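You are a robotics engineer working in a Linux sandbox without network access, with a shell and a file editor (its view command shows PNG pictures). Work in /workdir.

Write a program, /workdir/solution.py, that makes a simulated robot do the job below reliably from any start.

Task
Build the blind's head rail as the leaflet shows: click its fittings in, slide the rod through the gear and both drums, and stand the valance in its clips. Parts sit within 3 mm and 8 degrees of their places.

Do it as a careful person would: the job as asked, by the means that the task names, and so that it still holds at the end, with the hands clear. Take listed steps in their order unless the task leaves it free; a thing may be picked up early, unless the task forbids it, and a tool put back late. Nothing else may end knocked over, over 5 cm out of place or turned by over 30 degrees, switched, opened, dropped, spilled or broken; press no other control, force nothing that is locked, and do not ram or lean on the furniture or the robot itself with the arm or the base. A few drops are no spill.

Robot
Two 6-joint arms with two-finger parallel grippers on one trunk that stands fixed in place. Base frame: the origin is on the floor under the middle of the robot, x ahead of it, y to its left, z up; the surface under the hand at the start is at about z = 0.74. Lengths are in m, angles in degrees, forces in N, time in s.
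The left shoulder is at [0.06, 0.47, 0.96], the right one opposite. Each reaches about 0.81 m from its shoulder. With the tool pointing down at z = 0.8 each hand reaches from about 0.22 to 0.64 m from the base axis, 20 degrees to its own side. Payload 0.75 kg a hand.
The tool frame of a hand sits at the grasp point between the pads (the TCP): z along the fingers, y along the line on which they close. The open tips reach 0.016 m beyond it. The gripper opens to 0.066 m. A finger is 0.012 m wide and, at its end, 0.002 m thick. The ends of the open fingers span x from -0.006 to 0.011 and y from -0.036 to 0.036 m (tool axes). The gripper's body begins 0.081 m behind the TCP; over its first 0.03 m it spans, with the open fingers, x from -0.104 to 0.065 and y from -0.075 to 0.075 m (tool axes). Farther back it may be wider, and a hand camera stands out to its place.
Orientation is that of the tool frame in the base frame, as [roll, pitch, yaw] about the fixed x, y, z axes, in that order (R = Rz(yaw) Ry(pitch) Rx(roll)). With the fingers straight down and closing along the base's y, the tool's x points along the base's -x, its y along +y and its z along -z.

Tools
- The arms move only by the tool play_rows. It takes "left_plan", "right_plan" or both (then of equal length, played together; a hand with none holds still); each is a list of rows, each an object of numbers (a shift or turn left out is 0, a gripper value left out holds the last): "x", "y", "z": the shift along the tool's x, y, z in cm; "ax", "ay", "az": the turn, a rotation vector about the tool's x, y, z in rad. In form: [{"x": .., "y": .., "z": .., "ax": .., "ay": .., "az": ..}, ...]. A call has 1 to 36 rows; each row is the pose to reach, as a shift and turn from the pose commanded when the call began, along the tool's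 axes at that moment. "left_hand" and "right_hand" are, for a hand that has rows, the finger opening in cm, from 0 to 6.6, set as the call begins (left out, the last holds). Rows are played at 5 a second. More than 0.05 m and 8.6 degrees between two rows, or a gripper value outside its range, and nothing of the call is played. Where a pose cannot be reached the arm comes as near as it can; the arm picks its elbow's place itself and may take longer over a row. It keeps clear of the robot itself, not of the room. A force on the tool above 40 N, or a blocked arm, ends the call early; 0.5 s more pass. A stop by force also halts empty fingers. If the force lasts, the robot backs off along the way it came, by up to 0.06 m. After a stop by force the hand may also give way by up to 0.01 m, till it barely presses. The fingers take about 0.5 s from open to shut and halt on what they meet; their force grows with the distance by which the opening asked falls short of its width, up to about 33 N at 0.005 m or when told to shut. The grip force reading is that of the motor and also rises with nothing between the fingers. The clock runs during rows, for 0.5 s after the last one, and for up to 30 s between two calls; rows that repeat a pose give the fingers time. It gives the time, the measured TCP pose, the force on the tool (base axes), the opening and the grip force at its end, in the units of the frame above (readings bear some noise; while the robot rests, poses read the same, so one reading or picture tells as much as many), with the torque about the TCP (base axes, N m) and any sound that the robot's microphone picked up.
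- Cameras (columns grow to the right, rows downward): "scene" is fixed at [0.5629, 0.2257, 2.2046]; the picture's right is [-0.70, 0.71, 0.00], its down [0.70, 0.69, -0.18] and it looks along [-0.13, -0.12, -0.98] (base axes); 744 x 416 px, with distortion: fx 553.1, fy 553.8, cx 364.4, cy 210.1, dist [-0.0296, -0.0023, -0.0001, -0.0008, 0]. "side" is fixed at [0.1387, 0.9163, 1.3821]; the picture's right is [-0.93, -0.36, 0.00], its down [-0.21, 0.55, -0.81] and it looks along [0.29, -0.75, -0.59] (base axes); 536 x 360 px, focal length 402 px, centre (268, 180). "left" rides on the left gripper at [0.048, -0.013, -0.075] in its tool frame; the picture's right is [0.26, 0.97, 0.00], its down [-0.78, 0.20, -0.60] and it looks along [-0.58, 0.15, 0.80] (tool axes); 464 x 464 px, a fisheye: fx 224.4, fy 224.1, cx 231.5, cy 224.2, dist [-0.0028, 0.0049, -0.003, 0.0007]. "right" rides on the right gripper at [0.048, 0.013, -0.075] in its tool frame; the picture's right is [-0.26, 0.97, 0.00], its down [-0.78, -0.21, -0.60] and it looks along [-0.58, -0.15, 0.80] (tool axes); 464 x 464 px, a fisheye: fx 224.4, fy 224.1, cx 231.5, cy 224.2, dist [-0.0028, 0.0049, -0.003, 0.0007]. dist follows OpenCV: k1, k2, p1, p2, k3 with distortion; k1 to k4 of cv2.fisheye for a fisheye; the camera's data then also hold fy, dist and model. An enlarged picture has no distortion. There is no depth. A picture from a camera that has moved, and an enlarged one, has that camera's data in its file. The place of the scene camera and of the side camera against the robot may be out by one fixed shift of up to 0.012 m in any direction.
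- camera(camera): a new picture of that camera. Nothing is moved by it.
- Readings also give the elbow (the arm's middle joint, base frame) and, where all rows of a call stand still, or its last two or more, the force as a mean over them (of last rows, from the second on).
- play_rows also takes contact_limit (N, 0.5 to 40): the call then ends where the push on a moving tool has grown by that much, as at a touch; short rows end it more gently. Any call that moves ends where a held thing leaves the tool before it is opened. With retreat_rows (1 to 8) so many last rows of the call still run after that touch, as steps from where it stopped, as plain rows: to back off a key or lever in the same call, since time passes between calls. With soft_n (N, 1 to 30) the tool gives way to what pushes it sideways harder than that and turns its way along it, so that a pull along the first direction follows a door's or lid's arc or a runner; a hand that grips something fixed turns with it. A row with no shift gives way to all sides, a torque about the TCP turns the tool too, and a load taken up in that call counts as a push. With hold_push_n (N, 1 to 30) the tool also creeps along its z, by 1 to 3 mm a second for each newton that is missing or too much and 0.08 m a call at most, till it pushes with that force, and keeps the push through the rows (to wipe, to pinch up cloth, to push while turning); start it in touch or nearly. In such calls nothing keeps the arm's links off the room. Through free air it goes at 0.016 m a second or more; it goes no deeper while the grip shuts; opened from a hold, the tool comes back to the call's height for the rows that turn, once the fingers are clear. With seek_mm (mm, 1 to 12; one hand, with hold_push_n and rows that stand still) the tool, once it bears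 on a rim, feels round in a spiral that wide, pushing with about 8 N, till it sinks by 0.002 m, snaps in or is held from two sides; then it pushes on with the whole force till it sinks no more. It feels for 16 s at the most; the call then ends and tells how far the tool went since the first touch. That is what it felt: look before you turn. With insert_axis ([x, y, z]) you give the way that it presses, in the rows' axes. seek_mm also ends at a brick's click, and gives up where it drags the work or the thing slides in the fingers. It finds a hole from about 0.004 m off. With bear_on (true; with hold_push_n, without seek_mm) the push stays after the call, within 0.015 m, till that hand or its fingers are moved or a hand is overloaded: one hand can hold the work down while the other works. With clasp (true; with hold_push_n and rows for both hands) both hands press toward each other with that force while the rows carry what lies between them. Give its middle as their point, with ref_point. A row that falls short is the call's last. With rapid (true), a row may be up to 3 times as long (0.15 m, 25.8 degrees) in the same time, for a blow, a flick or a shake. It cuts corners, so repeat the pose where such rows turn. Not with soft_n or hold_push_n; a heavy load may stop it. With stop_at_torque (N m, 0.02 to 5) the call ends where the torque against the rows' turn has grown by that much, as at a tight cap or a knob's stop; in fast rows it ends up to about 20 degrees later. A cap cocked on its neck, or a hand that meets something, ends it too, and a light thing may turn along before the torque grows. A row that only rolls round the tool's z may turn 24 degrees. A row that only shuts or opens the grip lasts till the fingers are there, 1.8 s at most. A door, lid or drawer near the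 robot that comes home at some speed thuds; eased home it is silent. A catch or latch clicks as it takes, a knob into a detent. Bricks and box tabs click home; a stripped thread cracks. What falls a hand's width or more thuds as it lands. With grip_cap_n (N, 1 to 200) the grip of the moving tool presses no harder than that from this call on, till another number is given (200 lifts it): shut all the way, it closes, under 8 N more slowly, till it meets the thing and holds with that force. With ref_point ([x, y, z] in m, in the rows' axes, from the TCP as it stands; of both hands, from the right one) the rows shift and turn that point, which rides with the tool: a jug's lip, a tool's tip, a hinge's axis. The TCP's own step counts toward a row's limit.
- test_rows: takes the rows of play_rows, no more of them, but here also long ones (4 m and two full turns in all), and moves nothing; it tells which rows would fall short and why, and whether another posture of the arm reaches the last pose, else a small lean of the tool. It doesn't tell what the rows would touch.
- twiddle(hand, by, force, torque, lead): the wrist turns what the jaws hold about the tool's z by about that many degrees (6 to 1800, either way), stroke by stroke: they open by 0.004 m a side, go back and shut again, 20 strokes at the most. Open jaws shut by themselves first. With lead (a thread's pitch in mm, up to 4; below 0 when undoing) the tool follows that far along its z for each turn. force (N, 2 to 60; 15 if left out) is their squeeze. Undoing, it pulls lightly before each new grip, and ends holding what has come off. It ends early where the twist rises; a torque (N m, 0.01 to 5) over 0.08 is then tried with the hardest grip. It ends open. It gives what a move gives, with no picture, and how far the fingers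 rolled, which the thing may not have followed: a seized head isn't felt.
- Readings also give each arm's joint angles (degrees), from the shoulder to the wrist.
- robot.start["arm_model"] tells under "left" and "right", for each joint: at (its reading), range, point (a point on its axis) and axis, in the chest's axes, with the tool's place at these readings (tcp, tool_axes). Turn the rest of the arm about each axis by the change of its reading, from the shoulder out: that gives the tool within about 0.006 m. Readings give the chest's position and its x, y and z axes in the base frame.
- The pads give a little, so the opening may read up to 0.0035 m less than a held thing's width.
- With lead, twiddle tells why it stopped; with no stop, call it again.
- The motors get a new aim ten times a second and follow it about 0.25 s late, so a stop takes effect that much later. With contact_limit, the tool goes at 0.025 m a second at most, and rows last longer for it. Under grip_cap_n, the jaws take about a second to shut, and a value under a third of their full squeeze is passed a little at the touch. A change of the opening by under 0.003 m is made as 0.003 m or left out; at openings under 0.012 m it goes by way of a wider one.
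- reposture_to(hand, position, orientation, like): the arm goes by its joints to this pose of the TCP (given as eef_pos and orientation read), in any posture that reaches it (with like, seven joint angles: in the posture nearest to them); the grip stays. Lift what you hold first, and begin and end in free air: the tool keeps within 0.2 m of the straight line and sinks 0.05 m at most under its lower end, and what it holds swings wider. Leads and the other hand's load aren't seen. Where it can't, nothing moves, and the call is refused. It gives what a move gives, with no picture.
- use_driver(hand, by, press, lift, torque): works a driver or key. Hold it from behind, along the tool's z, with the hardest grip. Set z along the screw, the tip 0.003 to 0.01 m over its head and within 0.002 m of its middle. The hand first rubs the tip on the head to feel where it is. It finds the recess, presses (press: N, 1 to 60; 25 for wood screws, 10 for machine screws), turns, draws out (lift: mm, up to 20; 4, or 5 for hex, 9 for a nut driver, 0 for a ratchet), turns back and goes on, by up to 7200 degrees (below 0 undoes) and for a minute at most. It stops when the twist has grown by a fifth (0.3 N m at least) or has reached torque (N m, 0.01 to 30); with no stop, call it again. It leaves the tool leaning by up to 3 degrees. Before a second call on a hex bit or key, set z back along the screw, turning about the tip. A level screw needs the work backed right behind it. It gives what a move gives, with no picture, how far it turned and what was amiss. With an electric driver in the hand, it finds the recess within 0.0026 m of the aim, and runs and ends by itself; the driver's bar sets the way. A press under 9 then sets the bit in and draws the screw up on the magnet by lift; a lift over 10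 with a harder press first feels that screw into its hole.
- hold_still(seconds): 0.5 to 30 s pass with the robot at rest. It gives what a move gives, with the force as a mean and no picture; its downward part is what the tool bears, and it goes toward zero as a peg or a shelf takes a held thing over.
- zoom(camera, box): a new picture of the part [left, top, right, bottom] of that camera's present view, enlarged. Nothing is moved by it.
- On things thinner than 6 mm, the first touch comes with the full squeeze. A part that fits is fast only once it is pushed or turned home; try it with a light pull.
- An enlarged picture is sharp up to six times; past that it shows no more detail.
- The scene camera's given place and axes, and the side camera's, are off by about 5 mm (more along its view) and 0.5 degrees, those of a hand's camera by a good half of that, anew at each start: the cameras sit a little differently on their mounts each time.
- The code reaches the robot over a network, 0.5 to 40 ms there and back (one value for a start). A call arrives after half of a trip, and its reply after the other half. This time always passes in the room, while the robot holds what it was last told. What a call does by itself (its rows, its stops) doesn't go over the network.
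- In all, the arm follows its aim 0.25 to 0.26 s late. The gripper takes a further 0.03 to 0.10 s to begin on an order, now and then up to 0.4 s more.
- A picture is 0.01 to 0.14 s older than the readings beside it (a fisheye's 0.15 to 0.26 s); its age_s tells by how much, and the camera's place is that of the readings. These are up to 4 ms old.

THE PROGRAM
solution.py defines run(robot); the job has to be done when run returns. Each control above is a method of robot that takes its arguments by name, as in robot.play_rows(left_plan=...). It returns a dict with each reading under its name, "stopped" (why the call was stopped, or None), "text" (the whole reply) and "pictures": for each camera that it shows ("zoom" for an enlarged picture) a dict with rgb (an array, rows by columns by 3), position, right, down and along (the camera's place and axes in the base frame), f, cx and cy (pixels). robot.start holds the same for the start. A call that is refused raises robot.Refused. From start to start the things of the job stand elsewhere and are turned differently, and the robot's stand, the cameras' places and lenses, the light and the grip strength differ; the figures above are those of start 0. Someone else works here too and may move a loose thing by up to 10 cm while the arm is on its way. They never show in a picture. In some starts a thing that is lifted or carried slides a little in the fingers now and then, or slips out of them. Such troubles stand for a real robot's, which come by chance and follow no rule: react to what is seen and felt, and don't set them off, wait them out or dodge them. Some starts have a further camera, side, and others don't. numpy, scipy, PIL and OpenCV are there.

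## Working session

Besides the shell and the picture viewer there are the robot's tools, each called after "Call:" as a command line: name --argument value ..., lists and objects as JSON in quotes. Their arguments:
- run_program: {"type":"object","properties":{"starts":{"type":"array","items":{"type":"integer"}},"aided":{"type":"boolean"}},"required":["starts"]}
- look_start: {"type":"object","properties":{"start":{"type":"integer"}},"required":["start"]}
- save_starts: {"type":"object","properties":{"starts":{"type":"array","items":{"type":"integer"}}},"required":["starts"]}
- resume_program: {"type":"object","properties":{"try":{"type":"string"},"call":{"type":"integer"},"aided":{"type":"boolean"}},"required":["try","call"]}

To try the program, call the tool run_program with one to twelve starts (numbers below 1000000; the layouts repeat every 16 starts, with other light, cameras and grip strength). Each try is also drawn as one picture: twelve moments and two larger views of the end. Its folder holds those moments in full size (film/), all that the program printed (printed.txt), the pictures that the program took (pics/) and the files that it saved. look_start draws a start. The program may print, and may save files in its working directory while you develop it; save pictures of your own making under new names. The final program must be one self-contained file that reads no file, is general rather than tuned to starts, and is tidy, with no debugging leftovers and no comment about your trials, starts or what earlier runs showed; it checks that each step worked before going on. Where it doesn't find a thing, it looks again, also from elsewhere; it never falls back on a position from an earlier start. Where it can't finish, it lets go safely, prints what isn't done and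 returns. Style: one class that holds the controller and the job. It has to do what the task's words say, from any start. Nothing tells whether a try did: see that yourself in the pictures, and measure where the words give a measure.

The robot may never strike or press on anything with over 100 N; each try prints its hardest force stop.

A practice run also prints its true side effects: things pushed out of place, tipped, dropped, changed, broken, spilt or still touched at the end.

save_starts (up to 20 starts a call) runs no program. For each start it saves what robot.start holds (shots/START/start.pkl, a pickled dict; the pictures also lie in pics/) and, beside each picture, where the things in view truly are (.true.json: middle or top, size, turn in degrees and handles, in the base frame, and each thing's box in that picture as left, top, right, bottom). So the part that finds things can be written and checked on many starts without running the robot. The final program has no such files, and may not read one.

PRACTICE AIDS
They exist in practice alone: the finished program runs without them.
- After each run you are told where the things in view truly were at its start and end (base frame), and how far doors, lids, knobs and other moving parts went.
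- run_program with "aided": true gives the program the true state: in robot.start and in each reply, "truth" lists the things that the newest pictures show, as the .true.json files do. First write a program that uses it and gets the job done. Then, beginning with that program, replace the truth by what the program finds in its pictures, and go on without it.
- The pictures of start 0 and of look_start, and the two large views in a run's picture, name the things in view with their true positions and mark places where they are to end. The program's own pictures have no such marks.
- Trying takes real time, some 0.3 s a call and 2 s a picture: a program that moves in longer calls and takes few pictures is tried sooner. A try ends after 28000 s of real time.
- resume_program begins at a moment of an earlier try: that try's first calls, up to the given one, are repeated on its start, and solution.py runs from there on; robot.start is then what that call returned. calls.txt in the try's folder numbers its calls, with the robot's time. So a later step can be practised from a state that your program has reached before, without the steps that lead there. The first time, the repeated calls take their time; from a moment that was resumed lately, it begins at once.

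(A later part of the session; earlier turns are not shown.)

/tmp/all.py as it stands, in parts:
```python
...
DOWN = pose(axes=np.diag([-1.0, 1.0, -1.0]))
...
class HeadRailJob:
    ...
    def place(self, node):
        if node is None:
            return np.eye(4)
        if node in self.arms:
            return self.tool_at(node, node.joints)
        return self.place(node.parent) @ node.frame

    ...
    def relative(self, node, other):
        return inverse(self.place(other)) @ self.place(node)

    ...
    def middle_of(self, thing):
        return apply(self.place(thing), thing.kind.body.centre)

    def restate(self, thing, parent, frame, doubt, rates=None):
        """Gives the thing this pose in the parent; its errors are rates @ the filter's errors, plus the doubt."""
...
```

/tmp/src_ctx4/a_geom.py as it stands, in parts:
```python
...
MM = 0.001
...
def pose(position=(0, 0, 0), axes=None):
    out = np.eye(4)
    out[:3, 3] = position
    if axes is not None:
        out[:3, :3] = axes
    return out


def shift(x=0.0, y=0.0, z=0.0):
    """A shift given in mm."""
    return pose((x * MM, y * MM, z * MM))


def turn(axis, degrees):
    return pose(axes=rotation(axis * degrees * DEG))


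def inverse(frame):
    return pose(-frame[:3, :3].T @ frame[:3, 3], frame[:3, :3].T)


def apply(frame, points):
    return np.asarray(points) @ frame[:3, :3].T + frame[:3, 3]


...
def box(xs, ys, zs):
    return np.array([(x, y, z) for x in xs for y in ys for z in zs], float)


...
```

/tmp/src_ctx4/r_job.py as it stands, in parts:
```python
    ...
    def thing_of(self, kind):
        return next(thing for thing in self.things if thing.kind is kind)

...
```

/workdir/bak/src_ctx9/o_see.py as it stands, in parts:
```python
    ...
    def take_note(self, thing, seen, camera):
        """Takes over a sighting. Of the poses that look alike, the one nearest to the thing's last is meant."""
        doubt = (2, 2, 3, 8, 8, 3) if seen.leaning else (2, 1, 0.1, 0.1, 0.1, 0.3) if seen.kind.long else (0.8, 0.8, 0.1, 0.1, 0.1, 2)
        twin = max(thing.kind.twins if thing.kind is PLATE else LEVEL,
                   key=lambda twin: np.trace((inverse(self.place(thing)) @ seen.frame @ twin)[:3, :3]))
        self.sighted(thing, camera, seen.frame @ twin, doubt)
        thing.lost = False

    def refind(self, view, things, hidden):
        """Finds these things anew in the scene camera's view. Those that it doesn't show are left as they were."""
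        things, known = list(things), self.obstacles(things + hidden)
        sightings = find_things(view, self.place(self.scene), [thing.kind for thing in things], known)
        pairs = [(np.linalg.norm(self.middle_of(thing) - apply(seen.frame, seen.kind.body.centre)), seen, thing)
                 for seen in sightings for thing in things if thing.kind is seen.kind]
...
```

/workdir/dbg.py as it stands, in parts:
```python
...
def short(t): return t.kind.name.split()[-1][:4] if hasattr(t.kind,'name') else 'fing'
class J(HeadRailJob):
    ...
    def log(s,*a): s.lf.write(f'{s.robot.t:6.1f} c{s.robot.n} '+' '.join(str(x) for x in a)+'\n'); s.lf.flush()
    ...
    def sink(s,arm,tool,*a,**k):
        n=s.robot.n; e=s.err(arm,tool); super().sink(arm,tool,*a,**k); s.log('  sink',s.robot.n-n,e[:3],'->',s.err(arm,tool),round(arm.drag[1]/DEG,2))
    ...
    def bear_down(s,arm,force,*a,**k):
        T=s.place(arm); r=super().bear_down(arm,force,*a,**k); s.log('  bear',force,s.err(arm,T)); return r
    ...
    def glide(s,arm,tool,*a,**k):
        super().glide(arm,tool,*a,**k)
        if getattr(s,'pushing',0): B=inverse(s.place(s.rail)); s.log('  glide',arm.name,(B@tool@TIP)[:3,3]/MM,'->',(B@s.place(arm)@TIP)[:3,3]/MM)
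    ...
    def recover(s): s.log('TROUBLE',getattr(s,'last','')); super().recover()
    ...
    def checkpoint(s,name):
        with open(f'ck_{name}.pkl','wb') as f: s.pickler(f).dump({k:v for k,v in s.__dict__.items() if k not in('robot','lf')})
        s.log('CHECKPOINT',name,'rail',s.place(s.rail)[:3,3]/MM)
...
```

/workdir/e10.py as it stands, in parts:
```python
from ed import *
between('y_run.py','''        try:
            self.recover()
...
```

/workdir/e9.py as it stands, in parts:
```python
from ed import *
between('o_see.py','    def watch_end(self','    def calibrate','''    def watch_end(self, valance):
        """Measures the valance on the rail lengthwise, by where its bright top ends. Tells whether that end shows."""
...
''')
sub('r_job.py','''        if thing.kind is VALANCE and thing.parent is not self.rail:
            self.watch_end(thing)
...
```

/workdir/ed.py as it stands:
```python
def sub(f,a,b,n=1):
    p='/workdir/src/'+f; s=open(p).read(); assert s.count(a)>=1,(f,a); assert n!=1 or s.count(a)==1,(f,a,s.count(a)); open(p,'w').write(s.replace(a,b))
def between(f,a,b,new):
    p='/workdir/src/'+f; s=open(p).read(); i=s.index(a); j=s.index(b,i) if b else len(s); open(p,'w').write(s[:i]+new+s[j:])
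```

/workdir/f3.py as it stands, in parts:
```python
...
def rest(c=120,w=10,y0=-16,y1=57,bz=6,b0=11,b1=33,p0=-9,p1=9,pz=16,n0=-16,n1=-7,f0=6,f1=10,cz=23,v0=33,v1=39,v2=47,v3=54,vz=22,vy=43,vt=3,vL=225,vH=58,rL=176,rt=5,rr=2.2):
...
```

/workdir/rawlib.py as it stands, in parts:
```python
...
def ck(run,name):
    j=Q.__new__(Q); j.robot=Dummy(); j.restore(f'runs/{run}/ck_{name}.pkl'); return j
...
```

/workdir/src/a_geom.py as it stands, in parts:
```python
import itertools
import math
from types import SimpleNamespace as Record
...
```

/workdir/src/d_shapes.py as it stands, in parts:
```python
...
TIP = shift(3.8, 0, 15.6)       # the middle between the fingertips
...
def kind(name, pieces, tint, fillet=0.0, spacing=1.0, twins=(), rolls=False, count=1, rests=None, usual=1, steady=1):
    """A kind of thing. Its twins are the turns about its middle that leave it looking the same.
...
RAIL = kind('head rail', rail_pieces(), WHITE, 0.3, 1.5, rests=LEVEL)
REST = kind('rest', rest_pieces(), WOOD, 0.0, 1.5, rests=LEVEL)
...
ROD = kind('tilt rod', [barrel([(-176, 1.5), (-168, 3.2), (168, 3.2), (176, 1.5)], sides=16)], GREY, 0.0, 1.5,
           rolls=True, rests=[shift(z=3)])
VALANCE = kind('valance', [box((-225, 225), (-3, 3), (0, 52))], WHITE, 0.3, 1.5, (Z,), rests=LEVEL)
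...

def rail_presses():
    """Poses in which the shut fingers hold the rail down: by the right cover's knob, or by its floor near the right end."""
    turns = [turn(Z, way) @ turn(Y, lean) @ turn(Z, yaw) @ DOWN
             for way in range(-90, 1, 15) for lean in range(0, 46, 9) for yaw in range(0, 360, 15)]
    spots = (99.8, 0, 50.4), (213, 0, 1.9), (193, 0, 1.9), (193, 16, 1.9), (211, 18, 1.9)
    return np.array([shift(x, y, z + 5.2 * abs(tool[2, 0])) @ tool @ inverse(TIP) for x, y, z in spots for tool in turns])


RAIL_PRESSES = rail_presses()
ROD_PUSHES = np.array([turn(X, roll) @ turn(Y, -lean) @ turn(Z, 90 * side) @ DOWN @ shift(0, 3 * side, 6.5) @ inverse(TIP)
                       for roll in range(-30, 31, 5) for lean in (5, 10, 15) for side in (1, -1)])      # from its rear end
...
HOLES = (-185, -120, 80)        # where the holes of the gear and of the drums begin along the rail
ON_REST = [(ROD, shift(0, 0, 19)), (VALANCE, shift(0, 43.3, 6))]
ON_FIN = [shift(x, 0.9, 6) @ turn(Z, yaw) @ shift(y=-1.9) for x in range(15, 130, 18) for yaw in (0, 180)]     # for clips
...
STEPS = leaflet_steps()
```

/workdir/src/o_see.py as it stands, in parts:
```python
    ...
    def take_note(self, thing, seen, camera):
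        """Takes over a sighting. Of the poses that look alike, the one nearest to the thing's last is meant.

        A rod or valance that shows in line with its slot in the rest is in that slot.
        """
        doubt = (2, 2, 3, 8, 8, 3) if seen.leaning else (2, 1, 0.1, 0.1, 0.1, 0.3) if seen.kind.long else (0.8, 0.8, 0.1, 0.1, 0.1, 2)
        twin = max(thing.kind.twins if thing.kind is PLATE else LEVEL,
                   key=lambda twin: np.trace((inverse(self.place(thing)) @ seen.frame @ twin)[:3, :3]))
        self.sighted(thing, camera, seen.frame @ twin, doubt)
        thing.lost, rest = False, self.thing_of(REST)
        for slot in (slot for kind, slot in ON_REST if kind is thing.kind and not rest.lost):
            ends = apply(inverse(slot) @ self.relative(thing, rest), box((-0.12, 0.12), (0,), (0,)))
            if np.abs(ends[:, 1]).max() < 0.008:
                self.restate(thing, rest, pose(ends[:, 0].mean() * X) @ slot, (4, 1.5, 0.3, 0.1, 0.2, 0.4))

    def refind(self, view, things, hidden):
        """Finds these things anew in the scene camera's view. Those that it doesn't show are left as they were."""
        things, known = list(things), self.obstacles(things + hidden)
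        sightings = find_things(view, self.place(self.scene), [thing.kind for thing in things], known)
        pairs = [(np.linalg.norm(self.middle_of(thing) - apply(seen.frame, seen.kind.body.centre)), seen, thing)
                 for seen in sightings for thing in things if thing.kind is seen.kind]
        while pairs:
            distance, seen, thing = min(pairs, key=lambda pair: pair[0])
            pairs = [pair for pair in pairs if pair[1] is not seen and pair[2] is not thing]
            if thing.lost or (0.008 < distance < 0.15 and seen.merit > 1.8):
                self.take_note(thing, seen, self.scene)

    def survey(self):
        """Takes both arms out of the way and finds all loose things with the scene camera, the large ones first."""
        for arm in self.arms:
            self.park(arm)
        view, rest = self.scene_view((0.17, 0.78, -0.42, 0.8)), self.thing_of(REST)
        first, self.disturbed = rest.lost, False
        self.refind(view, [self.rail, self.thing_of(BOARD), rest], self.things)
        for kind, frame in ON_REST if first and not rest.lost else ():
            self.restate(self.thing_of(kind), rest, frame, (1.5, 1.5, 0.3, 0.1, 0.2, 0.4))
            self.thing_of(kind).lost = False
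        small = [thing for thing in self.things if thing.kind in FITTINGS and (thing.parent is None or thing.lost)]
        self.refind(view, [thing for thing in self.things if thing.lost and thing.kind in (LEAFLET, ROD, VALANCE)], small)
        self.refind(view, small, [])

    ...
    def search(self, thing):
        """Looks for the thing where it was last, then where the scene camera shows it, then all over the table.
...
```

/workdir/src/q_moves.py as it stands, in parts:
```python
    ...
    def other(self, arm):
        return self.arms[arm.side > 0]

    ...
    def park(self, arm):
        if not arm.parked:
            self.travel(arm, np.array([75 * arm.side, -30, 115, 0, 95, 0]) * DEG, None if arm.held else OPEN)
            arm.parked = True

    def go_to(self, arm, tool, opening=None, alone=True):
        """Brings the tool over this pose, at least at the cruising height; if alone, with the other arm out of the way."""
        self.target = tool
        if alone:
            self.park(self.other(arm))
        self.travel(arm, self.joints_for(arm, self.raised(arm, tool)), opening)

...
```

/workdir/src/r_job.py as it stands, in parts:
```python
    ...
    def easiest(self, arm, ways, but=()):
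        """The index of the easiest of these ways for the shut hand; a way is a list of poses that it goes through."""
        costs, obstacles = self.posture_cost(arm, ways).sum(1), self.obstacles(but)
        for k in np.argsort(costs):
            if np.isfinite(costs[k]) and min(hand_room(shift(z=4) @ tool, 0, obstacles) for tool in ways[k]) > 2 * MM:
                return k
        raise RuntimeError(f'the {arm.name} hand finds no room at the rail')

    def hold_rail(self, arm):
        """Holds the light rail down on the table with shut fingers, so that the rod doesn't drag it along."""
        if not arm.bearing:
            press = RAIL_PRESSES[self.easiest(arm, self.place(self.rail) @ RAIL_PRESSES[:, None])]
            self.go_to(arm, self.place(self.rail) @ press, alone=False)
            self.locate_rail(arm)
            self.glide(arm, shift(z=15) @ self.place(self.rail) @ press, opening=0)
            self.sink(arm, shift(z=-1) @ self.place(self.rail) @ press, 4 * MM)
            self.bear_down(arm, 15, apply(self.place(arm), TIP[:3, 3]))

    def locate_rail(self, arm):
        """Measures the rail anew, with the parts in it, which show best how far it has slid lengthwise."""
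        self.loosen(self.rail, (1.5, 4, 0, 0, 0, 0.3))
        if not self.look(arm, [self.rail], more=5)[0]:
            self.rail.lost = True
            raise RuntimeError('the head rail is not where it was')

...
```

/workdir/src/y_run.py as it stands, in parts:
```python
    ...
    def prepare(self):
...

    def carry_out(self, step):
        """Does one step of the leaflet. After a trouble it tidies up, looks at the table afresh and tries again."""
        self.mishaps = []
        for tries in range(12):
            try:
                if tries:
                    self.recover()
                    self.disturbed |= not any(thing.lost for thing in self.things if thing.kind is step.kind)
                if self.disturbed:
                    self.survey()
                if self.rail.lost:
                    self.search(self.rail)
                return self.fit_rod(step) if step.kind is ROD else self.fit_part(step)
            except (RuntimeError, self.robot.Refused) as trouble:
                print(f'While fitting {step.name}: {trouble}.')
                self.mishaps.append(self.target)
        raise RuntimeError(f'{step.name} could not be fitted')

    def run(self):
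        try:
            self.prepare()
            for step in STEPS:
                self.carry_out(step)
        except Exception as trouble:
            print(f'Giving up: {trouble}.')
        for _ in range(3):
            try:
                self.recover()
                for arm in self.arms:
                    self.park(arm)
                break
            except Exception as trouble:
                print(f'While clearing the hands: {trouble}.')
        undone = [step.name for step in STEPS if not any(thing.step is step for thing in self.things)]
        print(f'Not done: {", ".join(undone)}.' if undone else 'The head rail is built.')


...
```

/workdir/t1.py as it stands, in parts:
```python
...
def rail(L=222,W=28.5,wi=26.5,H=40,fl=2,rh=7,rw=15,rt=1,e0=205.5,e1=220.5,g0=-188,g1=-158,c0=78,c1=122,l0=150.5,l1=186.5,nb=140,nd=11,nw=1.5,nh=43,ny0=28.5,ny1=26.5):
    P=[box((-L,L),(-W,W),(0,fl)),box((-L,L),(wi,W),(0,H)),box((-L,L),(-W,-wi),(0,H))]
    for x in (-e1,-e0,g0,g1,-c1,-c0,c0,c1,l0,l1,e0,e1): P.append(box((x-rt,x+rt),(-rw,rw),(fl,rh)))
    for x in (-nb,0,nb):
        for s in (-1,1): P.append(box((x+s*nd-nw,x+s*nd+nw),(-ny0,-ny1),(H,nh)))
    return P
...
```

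View /workdir/v/m.png

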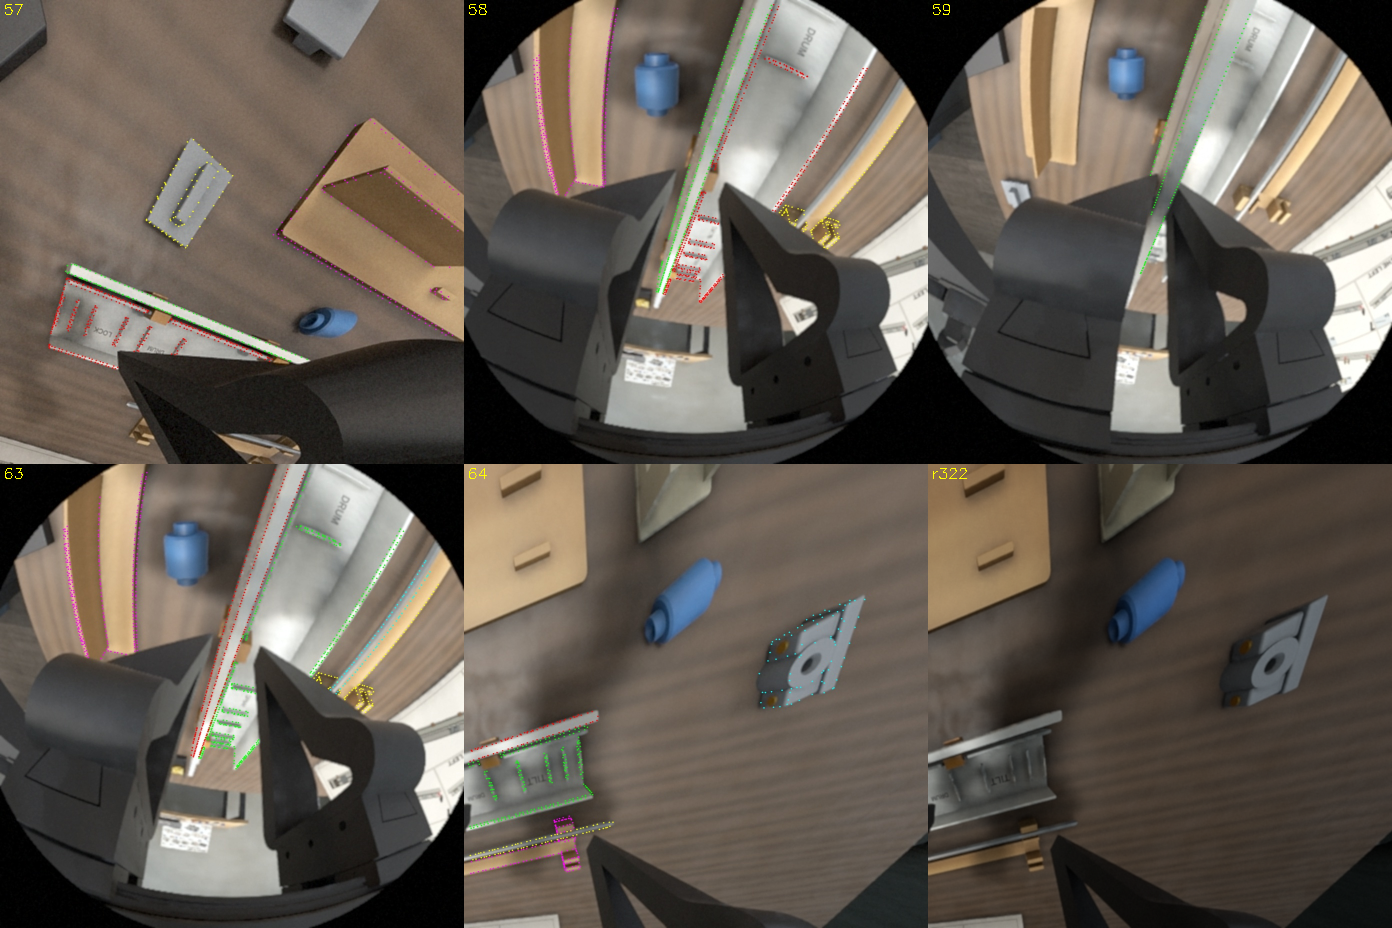

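```bash
cd /workdir && cat > e11.py <<'E'
from ed import *
between('o_see.py','''        thing.lost, rest = False''','    def refind','''        thing.lost = False
        for base, slot in ((self.thing_of(base), slot) for kind, base, slot in SLOTS if kind is thing.kind):
            ends = apply(inverse(slot) @ self.relative(thing, base), box((-0.12, 0.12), (0,), (0,)))
            if not base.lost and np.abs(ends[:, 1]).max() < 0.008:
                self.restate(thing, base, pose(ends[:, 0].mean() * X) @ slot, (4, 1.5, 0.3, 0.1, 0.2, 0.4))

''')
sub('o_see.py',"A rod or valance that shows in line with its slot in the rest is in that slot.","A rod or valance that shows in line with one of its slots is in that slot.")
sub('o_see.py',"for kind, frame in ON_REST if first and not rest.lost else ():","for kind, _, frame in SLOTS[:2] if first and not rest.lost else ():")
sub('d_shapes.py',"ON_REST = [(ROD, shift(0, 0, 19)), (VALANCE, shift(0, 43.3, 6))]","SLOTS = [(ROD, REST, shift(0, 0, 19)), (VALANCE, REST, shift(0, 43.3, 6)), (VALANCE, RAIL, shift(0, -35, 5.7))]")
between('d_shapes.py','def rail_presses','ROD_PUSHES =','''def presses(spots, ways=range(0, 360, 30)):
    """Poses in which the shut fingers press down on these spots of the rail, leaning in these ways."""
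    turns = [turn(Z, way) @ turn(Y, lean) @ turn(Z, yaw) @ DOWN for way in ways for lean in range(0, 46, 9) for yaw in range(0, 360, 15)]
    return np.array([shift(x, y, z + 5.2 * abs(tool[2, 0])) @ tool @ inverse(TIP) for x, y, z in spots for tool in turns])


# The rail is held down by the right cover's knob, or by its floor near the right end.
RAIL_HOLDS = presses([(99.8, 0, 50.4), (213, 0, 1.9), (193, 0, 1.9), (193, 16, 1.9), (211, 18, 1.9)], range(-90, 1, 15))
''')
between('r_job.py','    def hold_rail','    def locate_rail','''    def press(self, arm, tools, force):
        """Comes down on the rail with shut fingers, in the easiest of these poses on it, and stays there with this force."""
        tool = tools[self.easiest(arm, self.place(self.rail) @ tools[:, None])]
        self.go_to(arm, self.place(self.rail) @ tool, alone=False)
        self.locate_rail(arm)
        self.glide(arm, shift(z=15) @ self.place(self.rail) @ tool, opening=0)
        self.sink(arm, shift(z=-1) @ self.place(self.rail) @ tool, 4 * MM)
        self.bear_down(arm, force, apply(self.place(arm), TIP[:3, 3]))

    def hold_rail(self, arm):
        """Holds the light rail down on the table, so that the rod doesn't drag it along."""
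        if not arm.bearing:
            self.press(arm, RAIL_HOLDS, 15)

''')
between('y_run.py','    def carry_out','    def run(self)','''    def latch_again(self):
        """If a latch was heard to open, presses on the fitted parts, the nearest first, till it is heard to shut."""
        fitted = [thing for thing in self.things if thing.step and thing.step.clicks]
        for thing in sorted(fitted, key=lambda thing: np.linalg.norm(self.middle_of(thing) - self.target[:3, 3])):
            if self.clicks < len(fitted):
                arm = min(self.arms, key=lambda arm: np.linalg.norm(self.middle_of(thing) - arm.chain.shoulder))
                corners = apply(thing.step.seat, thing.kind.body.corners) / MM
                self.park(self.other(arm))
                with contextlib.suppress(RuntimeError):
                    self.press(arm, presses([corners[corners[:, 2] > corners[:, 2].max() - 0.1].mean(0)]), 28)
        if self.clicks < len(fitted):
            print('A latch was heard to open, and no click tells that it has shut again.')
        self.clicks = len(fitted)

    def is_done(self, step):
        return any(thing.step is step for thing in self.things)

    def carry_out(self, step):
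        """Does one step of the leaflet. After a trouble it tidies up, looks at the table afresh and tries again."""
        self.mishaps = []
        for tries in range(12):
            try:
                if tries:
                    self.recover()
                    self.disturbed |= not any(thing.lost for thing in self.things if thing.kind is step.kind)
                if self.disturbed:
                    self.survey()
                if self.rail.lost:
                    self.search(self.rail)
                if not self.is_done(step):
                    (self.fit_rod if step.kind is ROD else self.fit_part)(step)
                return self.latch_again()
            except (RuntimeError, self.robot.Refused) as trouble:
                print(f'While fitting {step.name}: {trouble}.')
                self.mishaps.append(self.target)
        raise RuntimeError(f'{step.name} could not be fitted')

''')
sub('y_run.py',"if not any(thing.step is step for thing in self.things)]","if not self.is_done(step)]")
sub('a_geom.py',"import itertools\n","import contextlib\nimport itertools\n")
E
python3 e11.py && grep -n "ON_REST\|RAIL_PRESSES" src/*.py *.py | head; cat >> dbg.py <<'E'
    def press(s,arm,tools,force):
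        s.log('PRESS',arm.name,(tools[0]@TIP)[:3,3]/MM,force)
        try: super().press(arm,tools,force)
        except Exception as e: s.log('  press failed',e); raise
        T=s.relative(arm,s.rail)@TIP; s.log('  pressed at',T[:3,3]/MM,'z',T[:3,2]*10)
E
cat > x12.py <<'E'
def run(robot):
    j=J(robot); t0=time.time()
    try:
        j.prepare(); j.checkpoint('prep')
        for k,step in enumerate(STEPS): j.carry_out(step); j.checkpoint(f's{k}')
        if int(abs(robot.start['left_eef_pos'][0])*1e4)%3==0: j.clicks-=1; j.log('FAKE POP'); j.latch_again()
        for arm in j.arms: j.park(arm)
        j.log('DONE')
    except Exception: j.log(traceback.format_exc())
    j.log('real',time.time()-t0,'cpu',time.process_time())
E
python3 mk.py dbg.py x12.py && python3 -c "import solution" && cat > i5.py <<'E'
from rawlib import *
for run in ('030_start72','030_start74','030_start75','030_start81'):
    j=ck(run,'s14'); out=[]
    for thing in j.things:
        if thing.step and thing.step.clicks:
            arm = min(j.arms, key=lambda arm: np.linalg.norm(j.middle_of(thing) - arm.chain.shoulder))
            corners = apply(thing.step.seat, thing.kind.body.corners) / MM
            tools=presses([corners[corners[:, 2] > corners[:, 2].max() - 0.1].mean(0)])
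            try: k=j.easiest(arm,j.place(j.rail)@tools[:,None]); out.append(f'{short(thing)} {np.degrees(np.arccos(-tools[k][2,2])):.0f}')
            except RuntimeError: out.append(short(thing)+' none')
    print(run,out)
E
time python3 i5.py
```

```text
e11.py:10:sub('o_see.py',"for kind, frame in ON_REST if first and not rest.lost else ():","for kind, _, frame in SLOTS[:2] if first and not rest.lost else ():")
e11.py:11:sub('d_shapes.py',"ON_REST = [(ROD, shift(0, 0, 19)), (VALANCE, shift(0, 43.3, 6))]","SLOTS = [(ROD, REST, shift(0, 0, 19)), (VALANCE, REST, shift(0, 43.3, 6)), (VALANCE, RAIL, shift(0, -35, 5.7))]")
h11.py:11:        k=j.easiest(j.arms[1],R@RAIL_PRESSES[:,None]); T=RAIL_PRESSES[k]@TIP; print(run,R[:2,3],T[:3,3]/MM,T[:3,2],j.posture_cost(j.arms[1],R@RAIL_PRESSES[k]).round(2),end=' | ')
k5.py:7:        if f.kind is REST: out+=[(k,f.frame@F) for k,F in ON_REST]
solution.py:746:RAIL_PRESSES = rail_presses()
solution.py:751:ON_REST = [(ROD, shift(0, 0, 19)), (VALANCE, shift(0, 43.3, 6))]
solution.py:1412:        for slot in (slot for kind, slot in ON_REST if kind is thing.kind and not rest.lost):
solution.py:1436:        for kind, frame in ON_REST if first and not rest.lost else ():
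solution.py:1941:            press = RAIL_PRESSES[self.easiest(arm, self.place(self.rail) @ RAIL_PRESSES[:, None])]
030_start72 ['gear 0', 'lock 9', 'crad none', 'crad none', 'cove 0', 'cove 18', 'plat 0', 'plat 0', 'clip 27', 'clip 27', 'clip 27']
030_start74 ['gear 9', 'lock 9', 'crad none', 'crad none', 'cove 9', 'cove 18', 'plat 9', 'plat 0', 'clip none', 'clip 36', 'clip 36']
030_start75 ['gear 0', 'lock 9', 'crad none', 'crad none', 'cove 9', 'cove 18', 'plat 0', 'plat 0', 'clip 36', 'clip 36', 'clip 36']
030_start81 ['gear 0', 'lock 0', 'crad none', 'crad none', 'cove 9', 'cove 0', 'plat 0', 'plat 0', 'clip 27', 'clip 36', 'clip 36']
real	0m12.362s
user	0m12.315s
sys	0m0.044s
```

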